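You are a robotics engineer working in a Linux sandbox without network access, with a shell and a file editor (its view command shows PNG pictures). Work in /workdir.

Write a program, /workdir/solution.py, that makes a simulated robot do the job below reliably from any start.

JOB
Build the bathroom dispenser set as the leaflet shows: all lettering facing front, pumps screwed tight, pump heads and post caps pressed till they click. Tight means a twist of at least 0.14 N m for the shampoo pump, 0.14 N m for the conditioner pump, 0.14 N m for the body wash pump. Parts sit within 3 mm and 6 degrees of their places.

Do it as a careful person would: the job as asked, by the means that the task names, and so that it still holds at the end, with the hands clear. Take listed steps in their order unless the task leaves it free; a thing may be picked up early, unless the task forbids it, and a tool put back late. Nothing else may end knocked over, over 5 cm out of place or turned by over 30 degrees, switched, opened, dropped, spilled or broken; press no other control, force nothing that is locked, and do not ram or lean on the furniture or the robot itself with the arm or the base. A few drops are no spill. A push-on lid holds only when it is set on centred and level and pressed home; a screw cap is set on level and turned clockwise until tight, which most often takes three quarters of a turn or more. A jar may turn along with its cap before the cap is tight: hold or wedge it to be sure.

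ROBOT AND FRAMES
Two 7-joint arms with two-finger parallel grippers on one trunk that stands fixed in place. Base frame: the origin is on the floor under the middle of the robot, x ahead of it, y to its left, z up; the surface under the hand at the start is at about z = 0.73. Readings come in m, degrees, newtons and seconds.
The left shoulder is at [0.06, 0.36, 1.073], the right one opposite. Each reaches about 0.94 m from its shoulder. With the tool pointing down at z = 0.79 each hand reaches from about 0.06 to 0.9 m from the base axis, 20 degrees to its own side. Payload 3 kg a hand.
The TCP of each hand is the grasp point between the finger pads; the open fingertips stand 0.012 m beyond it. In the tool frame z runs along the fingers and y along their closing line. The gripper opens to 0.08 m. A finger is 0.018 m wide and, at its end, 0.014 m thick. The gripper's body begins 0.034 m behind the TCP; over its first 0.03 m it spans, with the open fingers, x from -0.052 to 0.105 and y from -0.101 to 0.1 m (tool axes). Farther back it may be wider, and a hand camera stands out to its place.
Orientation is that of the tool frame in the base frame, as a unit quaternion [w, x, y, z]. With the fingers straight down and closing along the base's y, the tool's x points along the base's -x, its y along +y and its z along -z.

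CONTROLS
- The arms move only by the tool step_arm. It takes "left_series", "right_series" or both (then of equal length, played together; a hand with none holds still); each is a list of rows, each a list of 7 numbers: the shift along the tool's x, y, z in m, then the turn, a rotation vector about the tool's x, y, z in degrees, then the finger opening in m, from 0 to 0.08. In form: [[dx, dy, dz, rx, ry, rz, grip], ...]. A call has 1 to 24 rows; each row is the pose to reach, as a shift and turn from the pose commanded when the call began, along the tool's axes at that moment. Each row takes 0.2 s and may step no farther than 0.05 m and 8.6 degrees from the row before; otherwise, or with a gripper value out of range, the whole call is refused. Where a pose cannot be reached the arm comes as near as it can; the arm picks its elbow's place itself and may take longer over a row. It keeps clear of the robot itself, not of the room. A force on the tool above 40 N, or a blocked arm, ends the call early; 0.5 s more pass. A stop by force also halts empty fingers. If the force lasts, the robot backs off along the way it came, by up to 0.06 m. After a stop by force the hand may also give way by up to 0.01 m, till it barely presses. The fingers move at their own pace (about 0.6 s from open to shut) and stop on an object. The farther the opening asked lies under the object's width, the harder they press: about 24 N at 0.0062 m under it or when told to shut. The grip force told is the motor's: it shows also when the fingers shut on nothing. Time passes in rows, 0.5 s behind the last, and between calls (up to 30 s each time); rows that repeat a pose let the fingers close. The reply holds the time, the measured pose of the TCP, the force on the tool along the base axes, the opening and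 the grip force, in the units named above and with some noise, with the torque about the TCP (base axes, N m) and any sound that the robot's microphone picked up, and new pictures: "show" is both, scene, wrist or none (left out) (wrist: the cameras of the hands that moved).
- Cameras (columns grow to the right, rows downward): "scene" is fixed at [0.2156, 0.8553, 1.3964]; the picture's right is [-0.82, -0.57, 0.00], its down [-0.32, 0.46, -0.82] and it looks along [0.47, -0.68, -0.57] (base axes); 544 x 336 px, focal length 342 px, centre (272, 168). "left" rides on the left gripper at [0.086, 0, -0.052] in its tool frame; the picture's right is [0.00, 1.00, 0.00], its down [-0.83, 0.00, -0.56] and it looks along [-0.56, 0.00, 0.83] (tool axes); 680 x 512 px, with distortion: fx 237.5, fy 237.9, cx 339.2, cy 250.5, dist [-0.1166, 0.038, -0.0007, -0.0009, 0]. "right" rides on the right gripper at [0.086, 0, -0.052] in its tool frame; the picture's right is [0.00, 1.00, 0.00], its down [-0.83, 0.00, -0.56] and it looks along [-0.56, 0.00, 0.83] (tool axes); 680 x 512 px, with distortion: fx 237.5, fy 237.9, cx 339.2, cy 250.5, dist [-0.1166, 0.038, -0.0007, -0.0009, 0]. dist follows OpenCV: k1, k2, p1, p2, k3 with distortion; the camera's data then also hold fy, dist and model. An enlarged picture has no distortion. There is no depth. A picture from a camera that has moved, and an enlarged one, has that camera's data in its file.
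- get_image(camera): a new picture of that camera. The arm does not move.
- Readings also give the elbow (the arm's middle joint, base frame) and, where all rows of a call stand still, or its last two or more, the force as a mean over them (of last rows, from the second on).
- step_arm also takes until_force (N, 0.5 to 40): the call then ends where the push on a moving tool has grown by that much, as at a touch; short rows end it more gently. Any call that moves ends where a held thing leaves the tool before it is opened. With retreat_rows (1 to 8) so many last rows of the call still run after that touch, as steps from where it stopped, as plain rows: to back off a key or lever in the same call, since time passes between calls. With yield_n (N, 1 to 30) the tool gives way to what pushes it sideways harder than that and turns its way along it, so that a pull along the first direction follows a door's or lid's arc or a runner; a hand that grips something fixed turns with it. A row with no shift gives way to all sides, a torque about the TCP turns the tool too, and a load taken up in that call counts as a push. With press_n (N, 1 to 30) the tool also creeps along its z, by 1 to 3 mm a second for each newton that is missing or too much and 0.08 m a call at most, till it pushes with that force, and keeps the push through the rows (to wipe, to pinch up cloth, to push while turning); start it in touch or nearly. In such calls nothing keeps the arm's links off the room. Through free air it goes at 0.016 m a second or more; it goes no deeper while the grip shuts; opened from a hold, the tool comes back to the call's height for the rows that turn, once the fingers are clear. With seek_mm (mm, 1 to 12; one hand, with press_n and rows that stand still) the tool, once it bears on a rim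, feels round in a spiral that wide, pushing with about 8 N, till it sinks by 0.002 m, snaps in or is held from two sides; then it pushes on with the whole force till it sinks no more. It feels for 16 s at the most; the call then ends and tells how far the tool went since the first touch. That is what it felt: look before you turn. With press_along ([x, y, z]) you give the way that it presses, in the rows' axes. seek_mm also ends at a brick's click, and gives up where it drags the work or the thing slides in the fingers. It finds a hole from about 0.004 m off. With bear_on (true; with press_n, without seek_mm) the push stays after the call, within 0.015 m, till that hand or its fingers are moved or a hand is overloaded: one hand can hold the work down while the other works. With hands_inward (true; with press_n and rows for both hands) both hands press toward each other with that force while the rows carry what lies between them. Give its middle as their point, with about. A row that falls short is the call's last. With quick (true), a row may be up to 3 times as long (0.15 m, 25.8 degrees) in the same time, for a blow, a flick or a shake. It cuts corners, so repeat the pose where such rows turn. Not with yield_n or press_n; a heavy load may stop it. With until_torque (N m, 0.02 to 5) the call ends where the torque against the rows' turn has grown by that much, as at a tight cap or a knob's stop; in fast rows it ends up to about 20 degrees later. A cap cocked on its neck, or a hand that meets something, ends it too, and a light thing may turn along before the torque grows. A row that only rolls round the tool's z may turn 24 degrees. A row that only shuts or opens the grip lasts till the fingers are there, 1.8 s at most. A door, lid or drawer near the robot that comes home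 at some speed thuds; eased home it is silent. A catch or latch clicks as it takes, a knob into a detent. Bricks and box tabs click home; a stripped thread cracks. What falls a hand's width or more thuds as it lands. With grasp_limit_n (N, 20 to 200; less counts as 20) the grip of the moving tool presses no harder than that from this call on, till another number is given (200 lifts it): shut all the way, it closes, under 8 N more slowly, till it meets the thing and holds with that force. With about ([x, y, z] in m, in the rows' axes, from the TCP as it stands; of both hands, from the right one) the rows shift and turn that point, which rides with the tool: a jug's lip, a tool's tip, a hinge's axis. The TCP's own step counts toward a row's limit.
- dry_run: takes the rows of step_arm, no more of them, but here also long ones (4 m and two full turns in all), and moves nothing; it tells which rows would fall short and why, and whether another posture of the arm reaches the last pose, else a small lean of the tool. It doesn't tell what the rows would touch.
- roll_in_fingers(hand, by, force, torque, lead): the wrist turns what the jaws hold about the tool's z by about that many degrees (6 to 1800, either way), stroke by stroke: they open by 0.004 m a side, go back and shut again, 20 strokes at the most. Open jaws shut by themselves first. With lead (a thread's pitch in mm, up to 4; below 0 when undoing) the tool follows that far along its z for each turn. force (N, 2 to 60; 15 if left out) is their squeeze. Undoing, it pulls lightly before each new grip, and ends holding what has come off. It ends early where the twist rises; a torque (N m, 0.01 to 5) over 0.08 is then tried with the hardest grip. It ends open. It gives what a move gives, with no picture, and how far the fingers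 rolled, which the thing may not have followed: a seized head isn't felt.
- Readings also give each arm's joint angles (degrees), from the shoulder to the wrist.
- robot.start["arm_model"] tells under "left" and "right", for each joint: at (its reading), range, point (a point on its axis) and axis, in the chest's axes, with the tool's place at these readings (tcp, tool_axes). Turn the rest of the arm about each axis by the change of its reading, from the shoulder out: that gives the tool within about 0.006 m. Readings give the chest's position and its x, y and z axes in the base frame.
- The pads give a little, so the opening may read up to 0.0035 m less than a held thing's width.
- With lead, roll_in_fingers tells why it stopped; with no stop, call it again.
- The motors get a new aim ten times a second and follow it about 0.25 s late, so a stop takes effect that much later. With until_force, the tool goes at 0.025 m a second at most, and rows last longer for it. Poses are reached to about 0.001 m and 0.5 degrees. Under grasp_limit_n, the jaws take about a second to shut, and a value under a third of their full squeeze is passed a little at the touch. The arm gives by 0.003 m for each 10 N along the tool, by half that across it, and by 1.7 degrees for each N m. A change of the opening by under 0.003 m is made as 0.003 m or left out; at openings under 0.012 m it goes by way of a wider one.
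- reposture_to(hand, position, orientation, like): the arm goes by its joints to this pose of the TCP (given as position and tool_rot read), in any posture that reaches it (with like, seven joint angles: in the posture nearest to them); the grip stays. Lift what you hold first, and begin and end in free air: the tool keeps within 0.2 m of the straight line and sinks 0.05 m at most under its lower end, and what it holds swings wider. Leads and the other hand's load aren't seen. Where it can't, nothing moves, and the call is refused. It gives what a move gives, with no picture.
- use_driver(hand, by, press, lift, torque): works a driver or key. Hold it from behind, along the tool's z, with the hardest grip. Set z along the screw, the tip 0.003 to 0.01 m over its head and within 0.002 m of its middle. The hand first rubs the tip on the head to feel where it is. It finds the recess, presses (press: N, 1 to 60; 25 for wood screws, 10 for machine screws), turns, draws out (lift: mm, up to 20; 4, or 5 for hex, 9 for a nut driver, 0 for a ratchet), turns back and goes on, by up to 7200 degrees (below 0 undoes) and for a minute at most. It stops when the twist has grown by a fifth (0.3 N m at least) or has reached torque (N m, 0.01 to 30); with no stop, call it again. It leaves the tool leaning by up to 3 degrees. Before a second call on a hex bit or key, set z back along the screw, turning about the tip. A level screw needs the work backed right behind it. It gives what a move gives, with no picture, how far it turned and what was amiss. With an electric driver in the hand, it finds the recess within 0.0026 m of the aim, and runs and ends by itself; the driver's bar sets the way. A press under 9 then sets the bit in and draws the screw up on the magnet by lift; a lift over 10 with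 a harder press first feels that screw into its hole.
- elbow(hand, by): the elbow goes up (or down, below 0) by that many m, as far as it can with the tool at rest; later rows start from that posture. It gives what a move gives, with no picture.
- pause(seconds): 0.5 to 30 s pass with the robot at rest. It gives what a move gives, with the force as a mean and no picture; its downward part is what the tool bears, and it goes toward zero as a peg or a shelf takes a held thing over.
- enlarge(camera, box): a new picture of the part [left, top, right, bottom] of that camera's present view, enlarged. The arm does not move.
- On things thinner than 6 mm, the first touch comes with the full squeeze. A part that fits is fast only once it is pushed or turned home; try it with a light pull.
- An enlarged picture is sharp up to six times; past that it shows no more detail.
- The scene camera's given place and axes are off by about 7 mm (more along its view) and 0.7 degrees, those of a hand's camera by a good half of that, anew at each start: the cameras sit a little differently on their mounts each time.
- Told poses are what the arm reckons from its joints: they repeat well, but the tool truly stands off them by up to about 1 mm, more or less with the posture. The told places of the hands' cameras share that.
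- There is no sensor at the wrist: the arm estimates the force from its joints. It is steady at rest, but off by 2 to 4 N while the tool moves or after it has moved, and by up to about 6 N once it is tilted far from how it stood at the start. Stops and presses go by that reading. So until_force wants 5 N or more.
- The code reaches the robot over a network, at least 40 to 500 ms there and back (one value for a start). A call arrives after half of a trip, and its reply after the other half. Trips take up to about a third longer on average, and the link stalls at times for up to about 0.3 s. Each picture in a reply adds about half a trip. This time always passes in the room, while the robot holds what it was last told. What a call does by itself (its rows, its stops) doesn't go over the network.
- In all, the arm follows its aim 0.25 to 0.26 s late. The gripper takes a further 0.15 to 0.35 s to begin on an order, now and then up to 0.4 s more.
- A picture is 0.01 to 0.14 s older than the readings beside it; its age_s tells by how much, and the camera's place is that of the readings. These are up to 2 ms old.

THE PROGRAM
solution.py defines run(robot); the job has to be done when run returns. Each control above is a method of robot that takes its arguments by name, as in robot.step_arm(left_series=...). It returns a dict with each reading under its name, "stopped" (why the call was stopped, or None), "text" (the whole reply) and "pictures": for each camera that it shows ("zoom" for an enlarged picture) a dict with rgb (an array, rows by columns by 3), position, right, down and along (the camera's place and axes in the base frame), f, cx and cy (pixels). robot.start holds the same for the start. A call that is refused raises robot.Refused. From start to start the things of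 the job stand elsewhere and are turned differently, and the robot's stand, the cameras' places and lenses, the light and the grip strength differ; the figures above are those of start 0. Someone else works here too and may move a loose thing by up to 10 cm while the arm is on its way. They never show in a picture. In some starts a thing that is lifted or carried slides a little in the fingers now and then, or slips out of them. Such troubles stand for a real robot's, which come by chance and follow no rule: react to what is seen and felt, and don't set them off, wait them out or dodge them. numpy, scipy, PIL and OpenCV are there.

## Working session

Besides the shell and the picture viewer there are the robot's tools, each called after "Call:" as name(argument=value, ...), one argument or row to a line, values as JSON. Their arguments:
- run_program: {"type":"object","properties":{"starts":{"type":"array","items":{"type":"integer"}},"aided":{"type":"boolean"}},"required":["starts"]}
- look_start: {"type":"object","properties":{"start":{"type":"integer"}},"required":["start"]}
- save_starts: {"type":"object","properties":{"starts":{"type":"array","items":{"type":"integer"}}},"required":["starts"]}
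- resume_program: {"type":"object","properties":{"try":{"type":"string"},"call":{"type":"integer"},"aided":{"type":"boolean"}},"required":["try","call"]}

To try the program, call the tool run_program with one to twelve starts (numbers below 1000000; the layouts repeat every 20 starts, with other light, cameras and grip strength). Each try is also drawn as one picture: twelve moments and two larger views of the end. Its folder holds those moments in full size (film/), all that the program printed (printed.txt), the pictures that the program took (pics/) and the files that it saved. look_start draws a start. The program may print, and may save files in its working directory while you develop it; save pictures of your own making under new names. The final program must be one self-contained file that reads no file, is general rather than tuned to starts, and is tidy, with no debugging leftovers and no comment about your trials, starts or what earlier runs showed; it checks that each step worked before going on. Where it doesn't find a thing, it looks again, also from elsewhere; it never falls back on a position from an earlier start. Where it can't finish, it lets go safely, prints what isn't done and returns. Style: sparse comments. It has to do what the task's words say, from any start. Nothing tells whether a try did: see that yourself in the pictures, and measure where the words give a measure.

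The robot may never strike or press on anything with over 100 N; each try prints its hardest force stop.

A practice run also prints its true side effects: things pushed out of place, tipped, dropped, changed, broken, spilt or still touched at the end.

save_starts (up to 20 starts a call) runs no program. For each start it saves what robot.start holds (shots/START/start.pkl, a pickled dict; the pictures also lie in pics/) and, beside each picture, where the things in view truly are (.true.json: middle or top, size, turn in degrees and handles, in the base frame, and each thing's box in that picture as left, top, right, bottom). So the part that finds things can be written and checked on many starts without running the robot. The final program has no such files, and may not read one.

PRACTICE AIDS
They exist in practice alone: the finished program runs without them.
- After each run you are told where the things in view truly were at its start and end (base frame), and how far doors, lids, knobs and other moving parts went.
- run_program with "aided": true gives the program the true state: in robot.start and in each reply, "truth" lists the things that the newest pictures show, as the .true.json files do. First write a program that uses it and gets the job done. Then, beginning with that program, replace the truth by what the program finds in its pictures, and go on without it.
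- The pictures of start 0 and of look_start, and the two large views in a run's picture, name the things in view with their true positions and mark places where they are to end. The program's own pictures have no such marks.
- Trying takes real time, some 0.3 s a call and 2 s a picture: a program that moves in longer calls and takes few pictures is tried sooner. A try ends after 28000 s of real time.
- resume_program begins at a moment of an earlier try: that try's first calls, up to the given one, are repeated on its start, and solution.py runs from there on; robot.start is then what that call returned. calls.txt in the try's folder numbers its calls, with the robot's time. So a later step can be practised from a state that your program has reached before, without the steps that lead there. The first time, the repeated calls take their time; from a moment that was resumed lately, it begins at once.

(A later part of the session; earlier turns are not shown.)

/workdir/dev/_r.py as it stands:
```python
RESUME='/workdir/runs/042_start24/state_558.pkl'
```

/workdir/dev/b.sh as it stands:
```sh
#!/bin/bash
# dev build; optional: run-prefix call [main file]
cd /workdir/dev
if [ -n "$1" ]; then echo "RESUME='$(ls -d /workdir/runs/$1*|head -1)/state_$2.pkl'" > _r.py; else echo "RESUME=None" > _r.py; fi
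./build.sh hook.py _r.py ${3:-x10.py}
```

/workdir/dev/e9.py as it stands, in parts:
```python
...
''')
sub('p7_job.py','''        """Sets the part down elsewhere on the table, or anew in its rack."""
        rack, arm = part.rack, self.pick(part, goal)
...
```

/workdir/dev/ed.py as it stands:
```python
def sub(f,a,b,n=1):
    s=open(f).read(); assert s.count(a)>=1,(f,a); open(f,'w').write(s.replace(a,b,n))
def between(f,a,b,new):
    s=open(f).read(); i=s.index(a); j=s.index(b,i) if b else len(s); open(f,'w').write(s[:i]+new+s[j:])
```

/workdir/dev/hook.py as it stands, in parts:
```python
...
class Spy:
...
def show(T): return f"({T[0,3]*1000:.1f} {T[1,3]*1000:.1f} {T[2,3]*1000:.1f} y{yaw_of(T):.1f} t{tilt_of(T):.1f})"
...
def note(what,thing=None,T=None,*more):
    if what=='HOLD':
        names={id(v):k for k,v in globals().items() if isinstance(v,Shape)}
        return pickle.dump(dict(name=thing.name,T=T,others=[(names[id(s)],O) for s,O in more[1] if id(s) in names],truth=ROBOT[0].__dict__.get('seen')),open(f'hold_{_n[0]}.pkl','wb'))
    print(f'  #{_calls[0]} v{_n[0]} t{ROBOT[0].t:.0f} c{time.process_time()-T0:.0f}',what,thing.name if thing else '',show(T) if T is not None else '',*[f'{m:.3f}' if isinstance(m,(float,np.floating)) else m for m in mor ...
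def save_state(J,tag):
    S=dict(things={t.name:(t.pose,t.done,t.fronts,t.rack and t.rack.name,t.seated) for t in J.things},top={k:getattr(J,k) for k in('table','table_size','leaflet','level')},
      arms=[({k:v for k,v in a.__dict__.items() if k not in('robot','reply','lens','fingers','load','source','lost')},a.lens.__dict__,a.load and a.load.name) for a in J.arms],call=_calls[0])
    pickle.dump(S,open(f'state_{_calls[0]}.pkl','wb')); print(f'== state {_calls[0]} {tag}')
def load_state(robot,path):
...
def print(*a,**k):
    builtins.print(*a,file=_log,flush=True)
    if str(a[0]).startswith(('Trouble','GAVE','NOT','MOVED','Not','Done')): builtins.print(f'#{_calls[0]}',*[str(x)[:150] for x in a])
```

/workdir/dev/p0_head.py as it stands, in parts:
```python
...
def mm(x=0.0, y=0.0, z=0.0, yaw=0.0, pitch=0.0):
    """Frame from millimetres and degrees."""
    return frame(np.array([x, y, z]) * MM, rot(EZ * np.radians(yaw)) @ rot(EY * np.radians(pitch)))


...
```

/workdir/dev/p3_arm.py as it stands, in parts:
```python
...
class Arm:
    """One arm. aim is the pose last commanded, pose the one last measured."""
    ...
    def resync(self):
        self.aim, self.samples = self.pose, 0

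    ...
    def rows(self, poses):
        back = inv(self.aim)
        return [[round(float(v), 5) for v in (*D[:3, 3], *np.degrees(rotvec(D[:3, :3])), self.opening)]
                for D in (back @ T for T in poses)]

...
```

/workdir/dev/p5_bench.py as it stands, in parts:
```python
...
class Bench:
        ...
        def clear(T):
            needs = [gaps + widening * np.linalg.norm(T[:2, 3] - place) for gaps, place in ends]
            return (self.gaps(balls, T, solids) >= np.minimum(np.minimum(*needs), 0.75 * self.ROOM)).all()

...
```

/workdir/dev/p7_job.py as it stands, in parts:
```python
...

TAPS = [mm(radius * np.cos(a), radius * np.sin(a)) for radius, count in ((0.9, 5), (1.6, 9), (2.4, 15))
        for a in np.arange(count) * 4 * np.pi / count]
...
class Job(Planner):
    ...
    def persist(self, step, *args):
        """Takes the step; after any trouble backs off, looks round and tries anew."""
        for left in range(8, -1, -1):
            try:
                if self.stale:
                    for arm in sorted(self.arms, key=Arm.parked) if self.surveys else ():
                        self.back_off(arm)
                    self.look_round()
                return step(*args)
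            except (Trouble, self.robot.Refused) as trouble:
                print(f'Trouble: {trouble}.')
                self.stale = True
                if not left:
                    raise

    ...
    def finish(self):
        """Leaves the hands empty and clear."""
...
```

```bash
cd /workdir/runs; grep -h 'body wash pump head' 042_start28/log.txt 044_start28/log.txt 044_start22/log.txt | cut -c1-200 | head -30; cd ../dev; V=1 python3 t78.py 25,33,38 'name plate' | cut -c1-160
```

```text
  #43 v18 t86 c19 cand body wash pump head (555.2 -242.2 730.3 y-73.4 t0.0) 0.876 0.412 0.000 
  #43 v18 t86 c20 cand body wash pump head (530.0 -248.5 730.3 y64.0 t0.0) 0.430 0.346 0.000 
  #43 v18 t86 c20 found body wash pump head (555.2 -242.2 730.3 y-73.4 t0.0)  | err -2.2 0.4 0.5 y12.6 truetilt 0
  #426 v82 t978 c121 cand body wash pump head (558.9 -247.2 730.3 y-90.0 t0.0) 0.884 0.502 0.000 
  #426 v82 t978 c121 found body wash pump head (558.9 -247.2 730.3 y-90.0 t0.0)  | err 1.0 -1.2 0.5 y-4.0 truetilt 0
== state 450 before body wash pump head
  #450 v87 t1038 c125 pick body wash pump head (558.9 -247.2 730.3 y-90.0 t0.0) right 0.000 (0.0 0.0 17.0 y-90.0 t180.0) -58 
  #453 v88 t1048 c125 sight body wash pump head (558.0 -245.3 730.3 y-84.4 t0.0) 0.605  | err 0.1 -0.5 0.5 y1.6 truetilt 0
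  #454 v89 t1048 c125 sight body wash pump head (557.9 -245.4 730.3 y-84.6 t0.0) 0.599  | err 0.0 -0.5 0.5 y1.4 truetilt 0
  #461 v90 t1063 c128 sight body wash pump head (554.5 -65.2 900.1 y-150.4 t0.1) 0.770 hold (-0.5 0.0 -0.1 y-0.5 t0.0)  | err -0.4 0.1 0.3 y0.6 truetilt 0
  #474 v93 t1079 c128 sight body wash pump head (555.1 -65.2 878.8 y-149.1 t0.0) 0.769 placed (-0.9 0.3 1.3 y0.8 t0.0) 0.77 0.75 0.31  | err 0.0 -0.0 -0.0 y1.9 truetilt 0
  #43 v18 t88 c23 cand body wash pump head (555.0 -243.0 730.3 y-78.5 t0.0) 0.874 0.387 0.000 
  #43 v18 t88 c25 cand body wash pump head (530.0 -248.4 730.3 y63.7 t0.0) 0.428 0.351 0.000 
  #43 v18 t88 c25 found body wash pump head (555.0 -243.0 730.3 y-78.5 t0.0)  | err -2.6 0.6 0.5 y7.5 truetilt 0
  #44 v18 t90 c23 cand body wash pump head (434.2 -216.8 730.5 y-176.3 t0.0) 0.869 0.452 0.000 
  #44 v18 t90 c23 found body wash pump head (434.2 -216.8 730.5 y-176.3 t0.0)  | err -0.5 -0.9 0.7 y-7.3 truetilt 0
  #149 v41 t332 c64 cand body wash pump head (435.7 -218.1 730.5 y-169.5 t0.0) 0.933 0.464 0.000 
044_start25 10 (554.90 75.17 731.26 yaw -81.05 tilt 0.00)
      cand shampoo name plate (512.90 132.56 735.26 yaw -81.94 tilt 26.42) 0.91 0.82 0.15
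      found shampoo name plate (512.90 132.56 735.26 yaw -81.94 tilt 26.42)
      cand conditioner name plate (483.43 95.94 730.50 yaw 89.31 tilt 0.00) 0.91 0.37 0.0
      cand conditioner name plate (468.69 92.02 732.50 yaw -80.09 tilt 90.00) 0.73 0.76 0.0
      found conditioner name plate (468.69 92.02 732.50 yaw -80.09 tilt 90.00)
      cand body wash name plate (706.80 68.80 730.50 yaw 110.71 tilt 0.00) 0.77 0.41 0.0
      cand body wash name plate (728.12 -62.99 730.50 yaw 92.05 tilt 0.00) 0.6 0.44 0.0
      cand body wash name plate (379.82 -152.02 730.50 yaw -18.15 tilt 0.00) 0.56 0.3 0.0
      cand body wash name plate (690.04 114.14 730.50 yaw 111.88 tilt 0.00) 0.42 0.39 0.0
      cand body wash name plate (738.29 -21.93 730.50 yaw 92.50 tilt 0.00) 0.35 0.26 0.0
      cand body wash name plate (719.31 41.30 730.50 yaw 115.95 tilt 0.00) 0.34 0.27 0.0
      cand body wash name plate (728.77 -99.15 730.50 yaw 90.27 tilt 0.00) 0.3 0.31 0.0
      cand body wash name plate (530.78 9.23 743.85 yaw 100.71 tilt 14.43) 0.79 0.81 0.15
      found body wash name plate (530.78 9.23 743.85 yaw 100.71 tilt 14.43)
      face conditioner name plate (468.69 92.02 732.50 yaw -80.09 tilt 90.00) 0.08 825.58
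   shampoo name plate err [  2.9  -4.1 -12.2] tilt 26/11 true [0.504, 0.135, 0.76] y-80.0
   body wash name plate err [3.4 0.4 1.4] tilt 14/0 true [0.524, 0.008, 0.756] y-80.0
   conditioner name plate err [-1.5  0.4  0.5] tilt 90/90 true [0.484, 0.094, 0.732] y-80.0
19
044_start33 10 (539.82 -39.97 730.16 yaw -50.17 tilt 0.00)
      cand shampoo name plate (468.25 -22.70 745.76 yaw 136.49 tilt 8.99) 0.76 0.69 0.15
      cand shampoo name plate (482.54 -8.82 726.72 yaw 130.47 tilt 46.55) 0.62 0.82 0.2
      found shampoo name plate (468.25 -22.70 745.76 yaw 136.49 tilt 8.99)
      cand conditioner name plate (402.99 57.76 730.07 yaw 89.35 tilt 0.00) 0.62 0.68 0.0
      found conditioner name plate (402.99 57.76 730.07 yaw 89.35 tilt 0.00)
      cand body wash name plate (541.54 54.73 730.07 yaw 114.61 tilt 0.00) 0.71 0.76 0.0
      found body wash name plate (541.54 54.73 730.07 yaw 114.61 tilt 0.00)
      face shampoo name plate (468.25 -22.70 745.76 yaw -43.51 tilt 8.99) 0.07 461.43
   shampoo name plate err [-1.9 -0.7 -0.4] tilt 9/10 true [0.471, -0.02, 0.76] y-48.0
   body wash name plate err [-0.5  1.7  0.1] tilt 0/0 true [0.542, 0.053, 0.744] y-66.0
   conditioner name plate err [-0.   1.8  0.1] tilt 0/0 true [0.403, 0.056, 0.744] y-91.0
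15
044_start38 10 (540.66 -39.47 730.45 yaw -70.02 tilt 0.00)
      cand shampoo name plate (509.80 18.88 736.35 yaw 110.76 tilt 11.50) 0.9 0.68 0.15
      found shampoo name plate (509.80 18.88 736.35 yaw 110.76 tilt 11.50)
      cand conditioner name plate (456.36 0.40 730.42 yaw 142.06 tilt 0.00) 0.98 0.23 0.0
      cand conditioner name plate (437.20 -2.95 732.42 yaw -90.82 tilt 90.00) 0.98 0.57 0.0
      cand conditioner name plate (446.75 10.42 742.83 yaw -109.90 tilt 19.65) 0.86 0.31 0.15
      cand conditioner name plate (464.87 -3.11 736.11 yaw 87.67 tilt 96.08) 0.93 0.58 0.2
      found conditioner name plate (437.20 -2.95 732.42 yaw -90.82 tilt 90.00)
      cand body wash name plate (623.23 -169.90 730.42 yaw 110.77 tilt 0.00) 0.76 0.4 0.0
      cand body wash name plate (647.25 -215.35 730.42 yaw 115.29 tilt 0.00) 0.69 0.4 0.0
      cand body wash name plate (482.68 -208.51 730.42 yaw 150.86 tilt 0.00) 0.49 0.25 0.0
      cand body wash name plate (894.81 260.35 730.42 yaw 1.57 tilt 0.00) 0.32 0.19 0.0
      cand body wash name plate (900.37 -173.05 730.42 yaw 0.14 tilt 0.00) 0.27 0.1 0.0
      cand body wash name plate (649.86 -189.57 732.42 yaw 86.29 tilt 90.00) 0.37 0.4 0.0
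      cand body wash name plate (634.64 -184.99 732.81 yaw -74.40 tilt 16.55) 0.63 0.47 0.15
      cand body wash name plate (877.25 256.73 747.37 yaw 3.64 tilt 26.88) 0.55 0.48 0.15
      cand body wash name plate (643.94 -178.26 725.53 yaw 115.55 tilt 29.88) 0.59 0.54 0.2
      found body wash name plate (623.23 -169.90 730.42 yaw 110.77 tilt 0.00)
      face conditioner name plate (437.20 -2.95 732.42 yaw -90.82 tilt 90.00) 0.0 934.51
      face conditioner name plate (465.20 -3.35 732.42 yaw 89.18 tilt 90.00) 0.0 898.68
      face body wash name plate (623.23 -169.90 758.42 yaw 110.77 tilt 180.00) 0.03 531.21
      face body wash name plate (623.23 -169.90 730.42 yaw -69.23 tilt 0.00) 0.02 332.03
      face body wash name plate (623.23 -169.90 758.42 yaw 110.77 tilt 180.00) 0.03 342.94
      face body wash name plate (623.23 -169.90 758.42 yaw 110.77 tilt 180.00) 0.03 492.81
   shampoo name plate err [13.6  8.2  1.1] tilt 12/112 true [0.494, 0.009, 0.749] y-70.0
   body wash name plate err [ -80.8 -101.9  742.4] tilt 0/90 true [0.704, -0.068, 0.002] y113.0
   conditioner name plate err [ 1.2 -1.2  0.4] tilt 90/90 true [0.45, -0.002, 0.732] y-92.0
29
```

```bash
cd /workdir/dev; cat > x21.py <<'E'
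FAULTS={}
_play=Arm.play
def _play2(self,poses,**o):
    part=self.load
    if not(part and part.name in FAULTS and len(poses)>11 and not o and FAULTS.get('armed')): return _play(self,poses,**o)
    k=int(FAULTS.pop(part.name)*(len(poses)-4)); first=max(0,k-12)
    if first: _play(self,poses[:first])
    chunk=poses[first:k+2]+[poses[k+1]]*2; rows=self.rows(chunk)
    for r in rows[max(0,k-first-1):]: r[6]=min(.08,self.width+.008)
    print('MOVED INJECT',part.name,k,len(poses),show(chunk[-1]@self.held))
    self.note(self.robot.step_arm(**{self.side+'_series':rows})); self.resync()
    _play(self,[self.aim]*5)
    return 'injected'
Arm.play=_play2
_insert=Job.insert
def _insert2(self,arm,part):
    FAULTS['armed']=True
    try: return _insert(self,arm,part)
    finally: FAULTS['armed']=False
Job.insert=_insert2
_take=Bench.take_stock
def _take2(self,things):
    if any(t.tries for t in things):
        save_state(self,'stock')
        pickle.dump(dict(things=[t.name for t in things],views=[v.name for v in self.views],tries={t.name:len(t.tries) for t in self.things},dropped={t.name:t.dropped for t in self.things},truth=TRUTH,seen=ROBOT[0].seen),open(f'stock_{_calls[0]}.pkl','wb'))
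    return _take(self,things)
Bench.take_stock=_take2
def run(robot):
    robot=Spy(robot)
    J=robot.job=load_state(robot,RESUME) if RESUME else Job(robot)
    rng=np.random.default_rng(int(robot.start['left_position'][0]*1e4+robot.start['pictures']['left']['rgb'].sum()) if not RESUME else 1)
    small=J.caps+J.pumps+J.heads
    for p in J.plates+[small[rng.integers(len(small))]]: FAULTS[p.name]=rng.uniform(.05,1)
    if not RESUME: J.persist(J.set_up_stand)
    for part in J.parts:
        if not part.done and (not part.host or part.host.done):
            try: J.persist(J.install,part)
            except (Trouble,robot.Refused) as t:
                print('GAVE UP',part.name,t); save_state(J,'gave up'); J.finish(); part.tries.clear()
    J.finish()
    print('NOT PLACED',[p.name for p in J.parts if not p.done])
E
sed -i 's/for left in range(8, -1, -1):/for left in range(ATTEMPTS - 1, -1, -1):/' p7_job.py
python3 - <<'E'
from ed import *
sub('p7_job.py',"TAPS = [mm(","ATTEMPTS = 9\nTAPS = [mm(")
E
echo "ATTEMPTS=5" >> x21.py; ./b.sh "" "" x21.py; cat build.sh
```

```text
2360 ../solution.py
#!/bin/bash
# usage: build.sh [extra files...]   (no extras = production)
cd /workdir/dev
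cat p[0-9]*_*.py "$@" > ../solution.py
python3 -m pyflakes ../solution.py 2>/dev/null | head
python3 -c "import ast;ast.parse(open('/workdir/solution.py').read())" && wc -l ../solution.py
```

Call:
run_program(
  starts=[61,62,63,65,67],
  aided=true,
)

```text
start 61: the program ran to its end; ended at 2701 s after 1007 calls; force stops 0; side effects: none; picture: runs/048_start61/film.png
truly, at the start (base frame, m): dispenser stand middle [0.51, -0.096, 0.794], turned 6.0 degrees; shampoo bottle middle [0.659, 0.052, 0.791], turned -39.0 degrees; shampoo name plate middle [0.426, 0.211, 0.748], turned -86.0 degrees; conditioner bottle middle [0.537, 0.4, 0.791], turned 46.0 degrees; conditioner name plate middle [0.432, 0.129, 0.748], turned -86.0 degrees; body wash bottle middle [0.781, 0.188, 0.791], turned 95.0 degrees; body wash name plate middle [0.421, 0.292, 0.748], turned -86.0 degrees; lock bar middle [0.537, 0.172, 0.746], turned -67.0 degrees; shampoo pump middle [0.655, -0.233, 0.806], turned -109.0 degrees; shampoo pump head middle [0.543, -0.294, 0.74], turned -2.0 degrees; conditioner pump middle [0.636, -0.288, 0.806], turned -109.0 degrees; conditioner pump head middle [0.451, -0.202, 0.74], turned -88.0 degrees; body wash pump middle [0.617, -0.343, 0.806], turned -109.0 degrees; body wash pump head middle [0.408, -0.305, 0.74], turned 13.0 degrees; post cap middle [0.51, -0.228, 0.739], turned -58.0 degrees; post cap middle [0.543, -0.366, 0.739], turned -122.0 degrees
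truly, at the end (base frame, m): dispenser stand middle [0.52, -0.061, 0.794], turned -60.0 degrees; shampoo bottle middle [0.503, 0.002, 0.803], turned -60.0 degrees; shampoo name plate middle [0.453, -0.027, 0.756], turned -61.0 degrees; conditioner bottle middle [0.534, -0.052, 0.803], turned -59.0 degrees; conditioner name plate middle [0.485, -0.081, 0.756], turned -60.0 degrees; body wash bottle middle [0.566, -0.107, 0.803], turned -60.0 degrees; body wash name plate middle [0.515, -0.134, 0.756], turned -60.0 degrees; lock bar middle [0.535, -0.052, 0.843], turned -60.0 degrees; shampoo pump middle [0.503, 0.002, 0.827], turned -79.0 degrees; shampoo pump head middle [0.493, -0.004, 0.889], turned -62.0 degrees; conditioner pump middle [0.534, -0.052, 0.827], turned -98.0 degrees; conditioner pump head middle [0.524, -0.058, 0.889], turned -61.0 degrees; body wash pump middle [0.566, -0.107, 0.827], turned -80.0 degrees; body wash pump head middle [0.555, -0.113, 0.889], turned -60.0 degrees; post cap middle [0.481, 0.039, 0.857], turned -77.0 degrees; post cap middle [0.587, -0.144, 0.857], turned -138.0 degrees
#403 MOVED INJECT body wash pump head 7 24 (423.9 -271.4 910.7 y6.1 t0.1)
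#405 Trouble: the body wash pump head slipped out of the fingers.
#504 MOVED INJECT shampoo name plate 9 25 (399.0 149.7 833.9 y-80.0 t0.1)
#506 Trouble: the shampoo name plate slipped out of the fingers.
#669 Trouble: the shampoo name plate did not go in.
#763 MOVED INJECT body wash name plate 4 12 (478.1 282.1 778.9 y-86.4 t0.1)
#765 Trouble: the body wash name plate slipped out of the fingers.
#821 Trouble: the body wash name plate is not where it was.
#926 MOVED INJECT conditioner name plate 10 24 (416.6 47.8 833.8 y-77.3 t0.0)
#928 Trouble: the conditioner name plate slipped out of the fingers.
#1006 NOT PLACED []

start 62: the program ran to its end; ended at 2479 s after 990 calls; force stops 0; side effects: none; picture: runs/048_start62/film.png
truly, at the start (base frame, m): dispenser stand middle [0.622, 0.021, 0.794], turned -159.0 degrees; shampoo bottle middle [0.676, 0.456, 0.791], turned 9.0 degrees; shampoo name plate middle [0.504, 0.432, 0.748], turned -98.0 degrees; conditioner bottle middle [0.497, 0.161, 0.791], turned 43.0 degrees; conditioner name plate middle [0.493, 0.35, 0.748], turned -98.0 degrees; body wash bottle middle [0.821, 0.374, 0.791], turned -16.0 degrees; body wash name plate middle [0.515, 0.513, 0.748], turned -98.0 degrees; lock bar middle [0.592, 0.389, 0.746], turned -100.0 degrees; shampoo pump middle [0.694, -0.165, 0.806], turned -107.0 degrees; shampoo pump head middle [0.559, -0.323, 0.74], turned -114.0 degrees; conditioner pump middle [0.677, -0.221, 0.806], turned -107.0 degrees; conditioner pump head middle [0.473, -0.102, 0.74], turned -84.0 degrees; body wash pump middle [0.661, -0.276, 0.806], turned -107.0 degrees; body wash pump head middle [0.434, -0.204, 0.74], turned -169.0 degrees; post cap middle [0.55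, -0.156, 0.739], turned -106.0 degrees; post cap middle [0.547, -0.245, 0.739], turned -60.0 degrees
truly, at the end (base frame, m): dispenser stand middle [0.6, 0.04, 0.794], turned -100.0 degrees; shampoo bottle middle [0.627, 0.098, 0.803], turned -99.0 degrees; shampoo name plate middle [0.571, 0.108, 0.756], turned -100.0 degrees; conditioner bottle middle [0.616, 0.037, 0.803], turned -99.0 degrees; conditioner name plate middle [0.559, 0.047, 0.756], turned -100.0 degrees; body wash bottle middle [0.605, -0.024, 0.803], turned -100.0 degrees; body wash name plate middle [0.548, -0.014, 0.756], turned -100.0 degrees; lock bar middle [0.617, 0.038, 0.843], turned 80.0 degrees; shampoo pump middle [0.627, 0.098, 0.828], turned -137.0 degrees; shampoo pump head middle [0.615, 0.1, 0.889], turned -99.0 degrees; conditioner pump middle [0.616, 0.037, 0.828], turned -119.0 degrees; conditioner pump head middle [0.604, 0.04, 0.889], turned -101.0 degrees; body wash pump middle [0.605, -0.024, 0.828], turned -76.0 degrees; body wash pump head middle [0.594, -0.022, 0.888], turned -101.0 degrees; post cap middle [0.597, -0.067, 0.857], turned -129.0 degrees; post cap middle [0.635, 0.141, 0.857], turned -92.0 degrees
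#173 MOVED t411 post cap by 57 [0.547, -0.245, 0.739] y-60.0 -> [0.501, -0.211, 0.739] y-58.0 tilt 0
#175 Trouble: the left post cap is not where it was.
#221 MOVED INJECT left post cap 12 24 (561.3 -55.3 950.3 y-8.0 t0.0)
#223 Trouble: the left post cap slipped out of the fingers.
#520 MOVED INJECT shampoo name plate 1 29 (484.6 434.4 806.2 y-97.6 t0.1)
#522 Trouble: the shampoo name plate slipped out of the fingers.
#607 MOVED INJECT body wash name plate 27 41 (508.1 94.1 834.0 y-99.8 t0.0)
#609 Trouble: the body wash name plate slipped out of the fingers.
#693 Trouble: the body wash name plate slipped out of the fingers.
#768 MOVED INJECT conditioner name plate 1 28 (475.4 352.8 807.3 y-97.5 t0.1)
#770 Trouble: the conditioner name plate slipped out of the fingers.
#818 Trouble: the conditioner name plate was not found.
#922 Trouble: the left arm fell short by 23 mm and 1 degrees.
#955 Trouble: the conditioner name plate was not gripped.
#986 Trouble: the conditioner name plate was not gripped.
#986 GAVE UP conditioner name plate the conditioner name plate was not gripped
#990 NOT PLACED ['conditioner name plate']

start 63: the program ran to its end; ended at 3082 s after 1244 calls; force stops 0; side effects: dispensers conditioner head on the floor; picture: runs/048_start63/film.png
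truly, at the start (base frame, m): dispenser stand middle [0.675, -0.169, 0.794], turned -176.0 degrees; shampoo bottle middle [0.701, 0.277, 0.791], turned -95.0 degrees; shampoo name plate middle [0.505, 0.208, 0.748], turned -80.0 degrees; conditioner bottle middle [0.63, -0.004, 0.791], turned 37.0 degrees; conditioner name plate middle [0.519, 0.127, 0.748], turned -80.0 degrees; body wash bottle middle [0.639, 0.375, 0.791], turned 130.0 degrees; body wash name plate middle [0.491, 0.288, 0.748], turned -80.0 degrees; lock bar middle [0.6, 0.165, 0.746], turned -91.0 degrees; shampoo pump middle [0.758, -0.326, 0.806], turned -125.0 degrees; shampoo pump head middle [0.567, -0.478, 0.74], turned -71.0 degrees; conditioner pump middle [0.725, -0.373, 0.806], turned -125.0 degrees; conditioner pump head middle [0.545, -0.284, 0.74], turned -70.0 degrees; body wash pump middle [0.691, -0.42, 0.806], turned -125.0 degrees; body wash pump head middle [0.512, -0.382, 0.74], turned -86.0 degrees; post cap middle [0.605, -0.276, 0.739], turned -88.0 degrees; post cap middle [0.588, -0.422, 0.739], turned 90.0 degrees
truly, at the end (base frame, m): dispenser stand middle [0.68, -0.12, 0.794], turned -130.0 degrees; shampoo bottle middle [0.733, -0.083, 0.803], turned -129.0 degrees; shampoo name plate middle [0.688, -0.046, 0.756], turned -130.0 degrees; conditioner bottle middle [0.693, -0.129, 0.803], turned -130.0 degrees; conditioner name plate middle [0.649, -0.093, 0.756], turned -130.0 degrees; body wash bottle middle [0.652, -0.177, 0.803], turned -129.0 degrees; body wash name plate middle [0.608, -0.141, 0.756], turned -130.0 degrees; lock bar middle [0.692, -0.131, 0.843], turned -130.0 degrees; shampoo pump middle [0.733, -0.083, 0.828], turned -147.0 degrees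; shampoo pump head middle [0.723, -0.075, 0.888], turned -131.0 degrees; conditioner pump middle [0.693, -0.129, 0.827], turned -110.0 degrees; conditioner pump head middle [0.474, -0.174, 0.01], turned -17.0 degrees; body wash pump middle [0.652, -0.177, 0.828], turned -85.0 degrees; body wash pump head middle [0.643, -0.169, 0.889], turned -132.0 degrees; post cap middle [0.624, -0.211, 0.857], turned -170.0 degrees; post cap middle [0.761, -0.049, 0.857], turned 148.0 degrees
#387 MOVED INJECT conditioner pump head 13 22 (670.8 -152.6 910.2 y-120.5 t0.0)
#389 MOVED t993 conditioner pump head by 319 [0.299, -0.418, 0.119] y-162.0 -> [0.474, -0.174, 0.01] y-17.0 tilt 180
#389 Trouble: the conditioner pump head slipped out of the fingers.
#460 Trouble: the conditioner pump head was not found.
#529 Trouble: the conditioner pump head was not found.
#598 Trouble: the conditioner pump head was not found.
#667 Trouble: the conditioner pump head was not found.
#667 GAVE UP conditioner pump head the conditioner pump head was not found
#774 MOVED INJECT shampoo name plate 22 27 (661.6 -23.5 834.0 y-130.1 t0.0)
#776 Trouble: the shampoo name plate slipped out of the fingers.
#936 MOVED INJECT body wash name plate 17 44 (637.7 98.8 762.0 y-90.9 t0.1)
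#938 Trouble: the body wash name plate slipped out of the fingers.
#1077 MOVED INJECT conditioner name plate 3 20 (539.8 92.1 762.1 y-87.7 t0.1)
#1079 Trouble: the conditioner name plate slipped out of the fingers.
#1244 NOT PLACED ['conditioner pump head']

start 65: the program ran to its end; ended at 2574 s after 967 calls; force stops 0; side effects: none; picture: runs/048_start65/film.png
truly, at the start (base frame, m): dispenser stand middle [0.555, 0.075, 0.794], turned -81.0 degrees; shampoo bottle middle [0.679, 0.432, 0.791], turned 131.0 degrees; shampoo name plate middle [0.417, 0.285, 0.748], turned -99.0 degrees; conditioner bottle middle [0.727, 0.548, 0.791], turned -163.0 degrees; conditioner name plate middle [0.405, 0.204, 0.748], turned -99.0 degrees; body wash bottle middle [0.65, 0.336, 0.791], turned -117.0 degrees; body wash name plate middle [0.429, 0.366, 0.748], turned -99.0 degrees; lock bar middle [0.553, 0.376, 0.746], turned -87.0 degrees; shampoo pump middle [0.666, -0.15, 0.806], turned -115.0 degrees; shampoo pump head middle [0.514, -0.167, 0.74], turned -91.0 degrees; conditioner pump middle [0.641, -0.203, 0.806], turned -115.0 degrees; conditioner pump head middle [0.446, -0.124, 0.74], turned -110.0 degrees; body wash pump middle [0.617, -0.255, 0.806], turned -115.0 degrees; body wash pump head middle [0.419, -0.219, 0.74], turned -61.0 degrees; post cap middle [0.536, -0.118, 0.739], turned -7.0 degrees; post cap middle [0.491, -0.252, 0.739], turned -71.0 degrees
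truly, at the end (base frame, m): dispenser stand middle [0.555, 0.075, 0.794], turned -81.0 degrees; shampoo bottle middle [0.561, 0.14, 0.803], turned -81.0 degrees; shampoo name plate middle [0.505, 0.13, 0.756], turned -81.0 degrees; conditioner bottle middle [0.571, 0.078, 0.803], turned -81.0 degrees; conditioner name plate middle [0.514, 0.069, 0.756], turned -81.0 degrees; body wash bottle middle [0.581, 0.016, 0.803], turned -80.0 degrees; body wash name plate middle [0.525, 0.007, 0.756], turned -81.0 degrees; lock bar middle [0.571, 0.078, 0.843], turned -81.0 degrees; shampoo pump middle [0.561, 0.14, 0.827], turned -81.0 degrees; shampoo pump head middle [0.577, -0.135, 0.74], turned -54.0 degrees; conditioner pump middle [0.571, 0.078, 0.827], turned -101.0 degrees; conditioner pump head middle [0.559, 0.076, 0.888], turned -82.0 degrees; body wash pump middle [0.581, 0.016, 0.828], turned -79.0 degrees; body wash pump head middle [0.569, 0.014, 0.889], turned -80.0 degrees; post cap middle [0.587, -0.027, 0.857], turned -16.0 degrees; post cap middle [0.554, 0.182, 0.857], turned -71.0 degrees
#348 MOVED INJECT shampoo pump head 3 23 (525.1 -166.1 861.2 y-90.7 t0.1)
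#350 Trouble: the shampoo pump head slipped out of the fingers.
#391 Trouble: no way was found to stand the shampoo pump head up.
#428 Trouble: no way was found to stand the shampoo pump head up.
#465 Trouble: no way was found to stand the shampoo pump head up.
#505 Trouble: no way was found to stand the shampoo pump head up.
#505 GAVE UP shampoo pump head no way was found to stand the shampoo pump head up
#597 MOVED INJECT shampoo name plate 2 12 (448.5 280.1 778.4 y-98.1 t0.1)
#599 Trouble: the shampoo name plate slipped out of the fingers.
#683 MOVED INJECT body wash name plate 32 45 (490.7 1.5 967.2 y-81.0 t0.0)
#685 Trouble: the body wash name plate slipped out of the fingers.
#749 Trouble: the right arm fell short by 102 mm and 1 degrees.
#843 MOVED INJECT conditioner name plate 9 21 (411.0 154.4 833.3 y-91.7 t0.1)
#845 Trouble: the conditioner name plate slipped out of the fingers.
#966 NOT PLACED ['shampoo pump head']

start 67: the program ran to its end; ended at 2934 s after 1360 calls; force stops 0; side effects: none; picture: runs/048_start67/film.png
truly, at the start (base frame, m): dispenser stand middle [0.642, -0.106, 0.794], turned -178.0 degrees; shampoo bottle middle [0.594, 0.454, 0.791], turned 170.0 degrees; shampoo name plate middle [0.538, 0.18, 0.748], turned -87.0 degrees; conditioner bottle middle [0.678, 0.476, 0.791], turned -135.0 degrees; conditioner name plate middle [0.543, 0.098, 0.748], turned -87.0 degrees; body wash bottle middle [0.776, 0.113, 0.791], turned 68.0 degrees; body wash name plate middle [0.534, 0.262, 0.748], turned -87.0 degrees; lock bar middle [0.637, 0.168, 0.746], turned -72.0 degrees; shampoo pump middle [0.72, -0.24, 0.806], turned -58.0 degrees; shampoo pump head middle [0.518, -0.375, 0.74], turned -131.0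 degrees; conditioner pump middle [0.751, -0.289, 0.806], turned -58.0 degrees; conditioner pump head middle [0.54, -0.223, 0.74], turned -123.0 degrees; body wash pump middle [0.781, -0.338, 0.806], turned -58.0 degrees; body wash pump head middle [0.505, -0.299, 0.74], turned -114.0 degrees; post cap middle [0.628, -0.226, 0.739], turned -56.0 degrees; post cap middle [0.559, -0.304, 0.739], turned -93.0 degrees
truly, at the end (base frame, m): dispenser stand middle [0.641, -0.081, 0.794], turned -140.0 degrees; shampoo bottle middle [0.699, -0.053, 0.803], turned -139.0 degrees; shampoo name plate middle [0.662, -0.009, 0.756], turned -140.0 degrees; conditioner bottle middle [0.651, -0.093, 0.803], turned -139.0 degrees; conditioner name plate middle [0.615, -0.015, 0.744], turned -131.0 degrees; body wash bottle middle [0.604, -0.132, 0.803], turned -140.0 degrees; body wash name plate middle [0.567, -0.089, 0.756], turned -140.0 degrees; lock bar middle [0.651, -0.093, 0.843], turned -140.0 degrees; shampoo pump middle [0.699, -0.053, 0.828], turned -17.0 degrees; shampoo pump head middle [0.691, -0.043, 0.889], turned -139.0 degrees; conditioner pump middle [0.651, -0.093, 0.828], turned -57.0 degrees; conditioner pump head middle [0.643, -0.083, 0.888], turned -140.0 degrees; body wash pump middle [0.781, -0.339, 0.806], turned -30.0 degrees; body wash pump head middle [0.505, -0.299, 0.74], turned -114.0 degrees; post cap middle [0.57, -0.161, 0.857], turned 128.0 degrees; post cap middle [0.732, -0.025, 0.857], turned -103.0 degrees
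#316 MOVED INJECT body wash pump 2 15 (763.2 -316.5 981.4 y-53.9 t0.0)
#318 Trouble: the body wash pump slipped out of the fingers.
#401 Trouble: the body wash pump was not found.
#484 Trouble: the body wash pump was not found.
#567 Trouble: the body wash pump was not found.
#650 Trouble: the body wash pump was not found.
#650 GAVE UP body wash pump the body wash pump was not found
#788 MOVED INJECT shampoo name plate 24 40 (742.9 171.9 761.5 y-140.2 t0.0)
#790 Trouble: the shampoo name plate slipped out of the fingers.
#906 MOVED INJECT body wash name plate 8 29 (506.4 227.5 835.2 y-92.6 t0.1)
#908 Trouble: the body wash name plate slipped out of the fingers.
#1024 MOVED INJECT conditioner name plate 9 14 (614.5 -48.6 762.1 y-140.0 t0.0)
#1026 Trouble: the conditioner name plate slipped out of the fingers.
#1114 Trouble: the conditioner name plate was not gripped.
#1197 Trouble: the conditioner name plate is not where it was.
#1278 Trouble: the conditioner name plate was not gripped.
#1355 Trouble: the conditioner name plate was not gripped.
#1355 GAVE UP conditioner name plate the conditioner name plate was not gripped
#1360 NOT PLACED ['body wash pump', 'body wash pump head', 'conditioner name plate']
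```

```bash
cd /workdir/runs; awk '/INJECT conditioner name/{f=1} f' 048_start62/log.txt | grep -v 'felt\|reposture_to\|holdfits\|bears' | cut -c1-190 | head -120
```

```text
MOVED INJECT conditioner name plate 1 28 (475.4 352.8 807.3 y-97.5 t0.1)
Trouble: the conditioner name plate slipped out of the fingers.
  #795 v184 t1969 c267 found stand (601.0 39.9 730.6 y-100.3 t0.0) 0.799  | err 1.0 -0.1 0.1 y-0.3 truetilt 0
== state 795 stock
  #795 v184 t1969 c269 cand pump rack (677.6 -221.2 730.2 y73.3 t0.0) 0.994 0.846 0.000 
  #795 v184 t1969 c270 cand plate rack (504.5 432.1 730.2 y82.4 t0.0) 0.856 0.870 0.000 
  #795 v184 t1969 c278 cand conditioner name plate (783.4 645.2 722.1 y1.5 t27.7) 0.374 0.786 0.150 
  #795 v184 t1969 c283 cand conditioner name plate (744.9 645.6 720.2 y1.6 t26.4) 0.339 0.642 0.150 
  #795 v184 t1969 c284 found conditioner name plate (783.4 645.2 722.1 y1.5 t27.7)  | err 294.6 287.7 -21.5 y-80.5 truetilt 0
== state 795 before conditioner name plate
== state 807 stock
== state 818 stock
  #818 v190 t2052 c295 cand conditioner name plate (481.7 354.5 752.3 y-96.4 t23.8) 0.479 0.611 0.150 
Trouble: the conditioner name plate was not found.
  #842 v200 t2104 c298 found stand (601.1 39.9 730.6 y-100.1 t0.0) 0.793  | err 1.1 -0.1 0.1 y-0.1 truetilt 0
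== state 842 stock
  #842 v200 t2104 c300 cand pump rack (677.6 -221.4 730.2 y73.4 t0.0) 0.958 0.818 0.000 
  #842 v200 t2104 c301 cand plate rack (504.2 431.9 730.2 y82.4 t0.0) 0.833 0.877 0.000 
  #842 v200 t2104 c307 cand conditioner name plate (903.9 636.3 738.2 y179.9 t25.2) 0.298 0.606 0.150 
  #842 v200 t2104 c312 cand conditioner name plate (669.5 645.4 718.2 y0.1 t23.6) 0.296 0.427 0.150 
  #865 v210 t2160 c316 found stand (601.0 40.0 730.6 y-100.2 t0.0) 0.795  | err 1.0 0.0 0.1 y-0.2 truetilt 0
== state 865 stock
  #865 v210 t2160 c317 cand pump rack (677.6 -221.3 730.2 y73.3 t0.0) 0.968 0.774 0.000 
  #865 v210 t2160 c319 cand plate rack (504.5 432.2 730.2 y82.4 t0.0) 0.847 0.882 0.000 
  #865 v210 t2160 c325 cand conditioner name plate (644.2 631.2 746.8 y-0.6 t25.2) 0.429 0.779 0.150 
  #865 v210 t2160 c328 cand conditioner name plate (764.9 632.5 744.9 y-0.0 t25.0) 0.408 0.775 0.150 
  #865 v210 t2160 c329 found conditioner name plate (644.2 631.2 746.8 y-0.6 t25.2)  | err 154.8 274.3 3.5 y-82.6 truetilt 0
== state 865 before conditioner name plate
== state 872 stock
== state 883 stock
  #883 v216 t2221 c339 cand conditioner name plate (490.0 350.8 742.0 y82.2 t1.7) 0.594 0.626 0.150 
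  #883 v216 t2221 c340 found conditioner name plate (490.0 350.8 742.0 y82.2 t1.7)  | err 0.6 -0.2 -0.0 y0.2 truetilt 0
  #883 v216 t2221 c340 face conditioner name plate (490.0 350.8 742.0 y82.2 t1.7) 0.005 332.961 
  #883 v216 t2221 c340 face conditioner name plate (489.1 350.7 770.0 y-97.8 t178.3) 0.005 356.354 
  #887 v217 t2241 c341 sight conditioner name plate (490.9 350.6 742.0 y-96.8 t1.7) 0.708  | err 1.4 -0.5 -0.0 y1.2 truetilt 0
  #887 v217 t2241 c341 face conditioner name plate (490.9 350.6 742.0 y-96.8 t1.7) 0.128 2870.600 
  #887 v217 t2241 c342 pick conditioner name plate (490.9 350.6 742.0 y-96.8 t1.7) left 0.800 (-0.0 -4.1 35.7 y-90.0 t160.0) 38 
  #890 v218 t2252 c342 sight conditioner name plate (490.7 351.0 741.9 y-97.7 t1.7) 0.917  | err 1.3 -0.0 -0.1 y0.3 truetilt 0
  #892 v218 t2258 c342 gripped   48.700 38.400 
  #896 v219 t2268 c345 sight conditioner name plate (459.9 209.9 760.3 y90.6 t0.1) 0.931 hold (0.0 -0.0 0.2 y0.3 t0.0)  | err -0.1 -0.2 0.3 y0.6 truetilt 2
  #901 v220 t2278 c345 sight conditioner name plate (460.6 209.7 729.9 y90.0 t0.0) 0.909  | err -0.4 -0.3 -0.1 y-0.0 truetilt 0
  #901 v220 t2278 c345 pick conditioner name plate (460.6 209.7 729.9 y90.0 t0.0) left 0.000 (-0.0 -5.3 35.2 y-90.0 t154.0) -118 
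  #904 v221 t2286 c345 sight conditioner name plate (460.0 209.8 729.7 y89.9 t0.0) 0.931  | err -1.0 -0.2 -0.3 y-0.1 truetilt 0
  #906 v221 t2292 c345 gripped   48.700 38.000 
  #912 v222 t2312 c348 sight conditioner name plate (560.2 47.8 759.9 y-100.4 t0.2) 0.907 hold (-0.2 -0.0 -2.3 y0.0 t0.0)  | err 1.2 -0.1 -0.1 y0.6 truetilt 0
  #913 v223 t2312 c348 sight stand (600.4 40.1 731.1 y-100.3 t0.0) 0.690  | err 0.4 0.1 0.6 y-0.3 truetilt 0
  #914 v224 t2312 c348 sight stand (600.4 40.1 731.1 y-100.3 t0.0) 0.700  | err 0.4 0.1 0.6 y-0.3 truetilt 0
      #922 step_arm {} stopped: None {'left hand out of reach, approached as far as the arm can': 'row 5 (row 5: joint 5, 6 at its end (1 is at the shoulder); short by 0.011 m and 1.0 degree
Trouble: the left arm fell short by 23 mm and 1 degrees.
      #923 step_arm {'until_force': 15} stopped: None {'left hand out of reach, approached as far as the arm can': 'row 2 (row 2: joint 5, 6 at its end (1 is at the shoulder); short by 0.012
      #924 step_arm {} stopped: None {'left hand out of reach, approached as far as the arm can': 'row 1 (row 1: joint 5, 6 at its end (1 is at the shoulder); short by 0.01 m and 1.0 degrees
  #947 v234 t2371 c352 found stand (600.9 40.0 731.1 y-100.2 t0.0) 0.789  | err 0.9 -0.0 0.6 y-0.2 truetilt 0
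  #947 v234 t2371 c353 cand pump rack (677.6 -221.1 730.2 y73.3 t0.0) 0.994 0.845 0.000 
  #947 v234 t2371 c354 cand plate rack (504.5 431.9 730.2 y82.3 t0.0) 0.932 0.929 0.000 
== state 947 before conditioner name plate
  #947 v234 t2371 c355 pick conditioner name plate (560.9 47.7 747.3 y-100.1 t0.2) right 0.000 (-0.0 -5.3 35.2 y-90.0 t154.0) -101 
  #952 v235 t2391 c355 sight conditioner name plate (553.0 50.1 747.3 y-106.0 t0.2) 0.450  | err -6.0 3.1 5.3 y-6.0 truetilt 0
  #953 v236 t2391 c355 sight conditioner name plate (554.6 46.9 747.3 y-100.4 t0.2) 0.419  | err -4.4 -0.1 5.3 y-0.4 truetilt 0
  #955 v236 t2398 c355 gripped   0.000 27.200 
Trouble: the conditioner name plate was not gripped.
  #980 v246 t2446 c359 found stand (600.8 39.9 731.1 y-100.2 t0.0) 0.751  | err 0.8 -0.1 0.6 y-0.2 truetilt 0
  #980 v246 t2446 c360 cand pump rack (677.7 -221.2 730.2 y73.3 t0.0) 0.957 0.823 0.000 
  #980 v246 t2446 c361 cand plate rack (504.3 432.0 730.2 y82.3 t0.0) 0.914 0.920 0.000 
== state 980 before conditioner name plate
  #980 v246 t2446 c361 pick conditioner name plate (552.9 50.0 747.3 y-106.0 t0.2) left 0.200 (-0.0 -4.7 35.4 y-90.0 t157.0) 64 
  #983 v247 t2460 c362 sight conditioner name plate (551.8 52.0 747.3 y-100.3 t0.2) 0.502  | err -7.2 5.0 5.3 y-0.3 truetilt 0
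  #984 v248 t2460 c362 sight conditioner name plate (550.6 48.4 747.3 y-100.4 t0.2) 0.749  | err -8.4 1.4 5.3 y-0.4 truetilt 0
  #986 v248 t2467 c362 gripped   0.000 25.700 
Trouble: the conditioner name plate was not gripped.
GAVE UP conditioner name plate the conditioner name plate was not gripped
== state 986 gave up
NOT PLACED ['conditioner name plate']
```

```bash
cd /workdir/runs; F='felt\|reposture_to\|holdfits\|bears\|cand p.* rack\|== state.*before\|found stand\|sight stand\| face '; awk '/INJECT conditioner name/{f=1} f' 048_start67/log.txt | grep -v "$F" | cut -c1-170 | head -60; echo; awk '/INJECT shampoo pump head/{f=1} f' 048_start65/log.txt | grep -v "$F" | cut -c1-170 | head -16
```

```text
MOVED INJECT conditioner name plate 9 14 (614.5 -48.6 762.1 y-140.0 t0.0)
Trouble: the conditioner name plate slipped out of the fingers.
  #1028 v321 t2247 c326 sight conditioner name plate (621.8 -56.5 742.8 y-139.5 t0.0) 0.388  | err 6.8 -41.5 12.8 y-8.5 truetilt 0
  #1029 v322 t2247 c327 sight conditioner name plate (635.5 -49.9 742.7 y-140.1 t0.0) 0.612  | err 20.5 -34.9 12.7 y-9.1 truetilt 0
  #1057 v332 t2302 c333 cand body wash pump head (516.6 -304.2 730.4 y-115.6 t0.0) 0.892 0.546 0.000 
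  #1083 v342 t2352 c341 cand body wash pump head (516.3 -305.8 730.4 y-116.5 t0.0) 0.777 0.641 0.000 
  #1106 v352 t2397 c348 cand body wash pump head (516.9 -304.9 730.4 y-117.0 t0.0) 0.903 0.484 0.000 
  #1106 v352 t2397 c348 pick conditioner name plate (635.3 -50.2 742.7 y-139.9 t0.0) right 0.409 (-0.0 -6.0 34.8 y-90.0 t150.0) -133 
  #1111 v353 t2418 c349 sight conditioner name plate (643.3 -47.4 742.7 y-139.9 t0.0) 0.542  | err 28.3 -32.4 12.7 y-8.9 truetilt 0
  #1112 v354 t2418 c349 sight conditioner name plate (612.0 -73.5 742.8 y-139.8 t0.0) 0.599  | err -3.0 -58.5 12.8 y-8.8 truetilt 0
  #1114 v354 t2426 c349 gripped   0.000 20.300 
Trouble: the conditioner name plate was not gripped.
  #1142 v364 t2477 c356 cand body wash pump head (516.3 -304.2 730.4 y-114.7 t0.0) 0.886 0.594 0.000 
  #1166 v374 t2523 c363 cand body wash pump head (516.4 -305.7 730.4 y-116.3 t0.0) 0.780 0.612 0.000 
  #1191 v384 t2571 c370 cand body wash pump head (517.1 -304.9 730.4 y-116.1 t0.0) 0.851 0.503 0.000 
  #1191 v384 t2571 c371 pick conditioner name plate (612.0 -73.4 742.8 y-139.7 t0.0) right 0.533 (-0.0 -6.7 34.3 y-90.0 t146.0) -133 
  #1196 v385 t2593 c372 sight conditioner name plate (619.1 -70.8 742.8 y-139.7 t0.0) 0.405  | err 4.1 -55.8 12.8 y-8.7 truetilt 0
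  #1197 v386 t2593 c372 sight conditioner name plate (588.9 -85.1 742.8 y-140.0 t0.0) 0.434  | err -26.1 -70.1 12.8 y-9.0 truetilt 0
Trouble: the conditioner name plate is not where it was.
  #1226 v396 t2649 c379 cand body wash pump head (516.4 -304.3 730.4 y-115.5 t0.0) 0.834 0.587 0.000 
  #1248 v406 t2692 c387 cand body wash pump head (516.3 -305.5 730.4 y-115.3 t0.0) 0.752 0.580 0.000 
  #1271 v416 t2737 c394 cand body wash pump head (517.0 -304.7 730.4 y-116.0 t0.0) 0.858 0.462 0.000 
  #1271 v416 t2737 c395 pick conditioner name plate (612.0 -73.4 742.8 y-139.8 t0.0) left 0.533 (-0.0 -6.7 34.3 y-90.0 t146.0) 31 
  #1275 v417 t2756 c396 sight conditioner name plate (618.0 -66.8 742.8 y-139.9 t0.0) 0.574  | err 3.0 -51.8 12.8 y-8.9 truetilt 0
  #1276 v418 t2756 c396 sight conditioner name plate (637.6 -49.7 742.8 y-140.1 t0.0) 0.522  | err 22.6 -34.7 12.8 y-9.1 truetilt 0
  #1278 v418 t2762 c396 gripped   0.000 15.900 
Trouble: the conditioner name plate was not gripped.
  #1304 v428 t2810 c403 cand body wash pump head (516.4 -304.1 730.4 y-115.5 t0.0) 0.870 0.551 0.000 
  #1326 v438 t2852 c410 cand body wash pump head (516.3 -305.6 730.4 y-115.9 t0.0) 0.757 0.577 0.000 
  #1348 v448 t2894 c417 cand body wash pump head (516.8 -305.1 730.4 y-116.8 t0.0) 0.889 0.495 0.000 
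  #1348 v448 t2894 c418 pick conditioner name plate (618.0 -66.7 742.8 y-139.9 t0.0) left 0.693 (-0.0 -6.0 34.8 y-90.0 t150.0) 30 
  #1352 v449 t2912 c418 sight conditioner name plate (613.5 -70.1 742.8 y-140.1 t0.0) 0.456  | err -1.5 -55.1 12.8 y-9.1 truetilt 0
  #1353 v450 t2912 c419 sight conditioner name plate (639.7 -51.2 742.8 y-140.3 t0.0) 0.556  | err 24.7 -36.2 12.8 y-9.3 truetilt 0
  #1355 v450 t2919 c419 gripped   0.000 19.100 
Trouble: the conditioner name plate was not gripped.
GAVE UP conditioner name plate the conditioner name plate was not gripped
== state 1355 gave up
NOT PLACED ['body wash pump', 'body wash pump head', 'conditioner name plate']

MOVED INJECT shampoo pump head 3 23 (525.1 -166.1 861.2 y-90.7 t0.1)
      #349 step_arm {} stopped: None {'heard': 'thud'}
Trouble: the shampoo pump head slipped out of the fingers.
  #352 v65 t861 c77 sight shampoo pump head (521.3 -159.8 729.6 y-93.0 t0.0) 0.090  | err -67.5 -24.2 -0.2 y-39.0 truetilt 180
  #353 v66 t861 c78 sight shampoo pump head (546.7 -143.7 729.6 y-99.3 t0.0) 0.140  | err -42.1 -6.8 -0.2 y-45.3 truetilt 180
== state 380 stock
  #380 v76 t911 c95 cand shampoo pump head (565.0 -143.4 729.6 y127.4 t0.0) 0.736 0.486 0.000 
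  #380 v76 t911 c97 cand shampoo pump head (573.3 -152.5 741.6 y-150.4 t90.0) 0.920 0.591 0.030 
  #380 v76 t911 c98 cand shampoo pump head (557.0 -133.4 741.6 y43.1 t90.0) 0.920 0.575 0.030 
  #380 v76 t911 c99 cand shampoo pump head (566.4 -142.6 750.0 y-54.1 t180.0) 0.920 0.722 0.030 
  #380 v76 t911 c99 found shampoo pump head (566.4 -142.6 750.0 y-54.1 t180.0)  | err -1.0 -0.7 -0.2 y-0.1 truetilt 180
  #380 v76 t911 c100 cand conditioner pump head (457.1 -128.6 729.6 y-109.2 t0.0) 0.877 0.718 0.000 
  #380 v76 t911 c101 cand body wash pump head (427.9 -216.0 729.6 y-64.5 t0.0) 0.927 0.506 0.000 
== state 391 stock
  #391 v79 t958 c103 cand shampoo pump head (563.6 -141.3 729.6 y135.5 t0.0) 0.701 0.546 0.000 
  #391 v79 t958 c104 cand shampoo pump head (574.6 -153.5 741.6 y-145.2 t90.0) 0.840 0.648 0.030 
```

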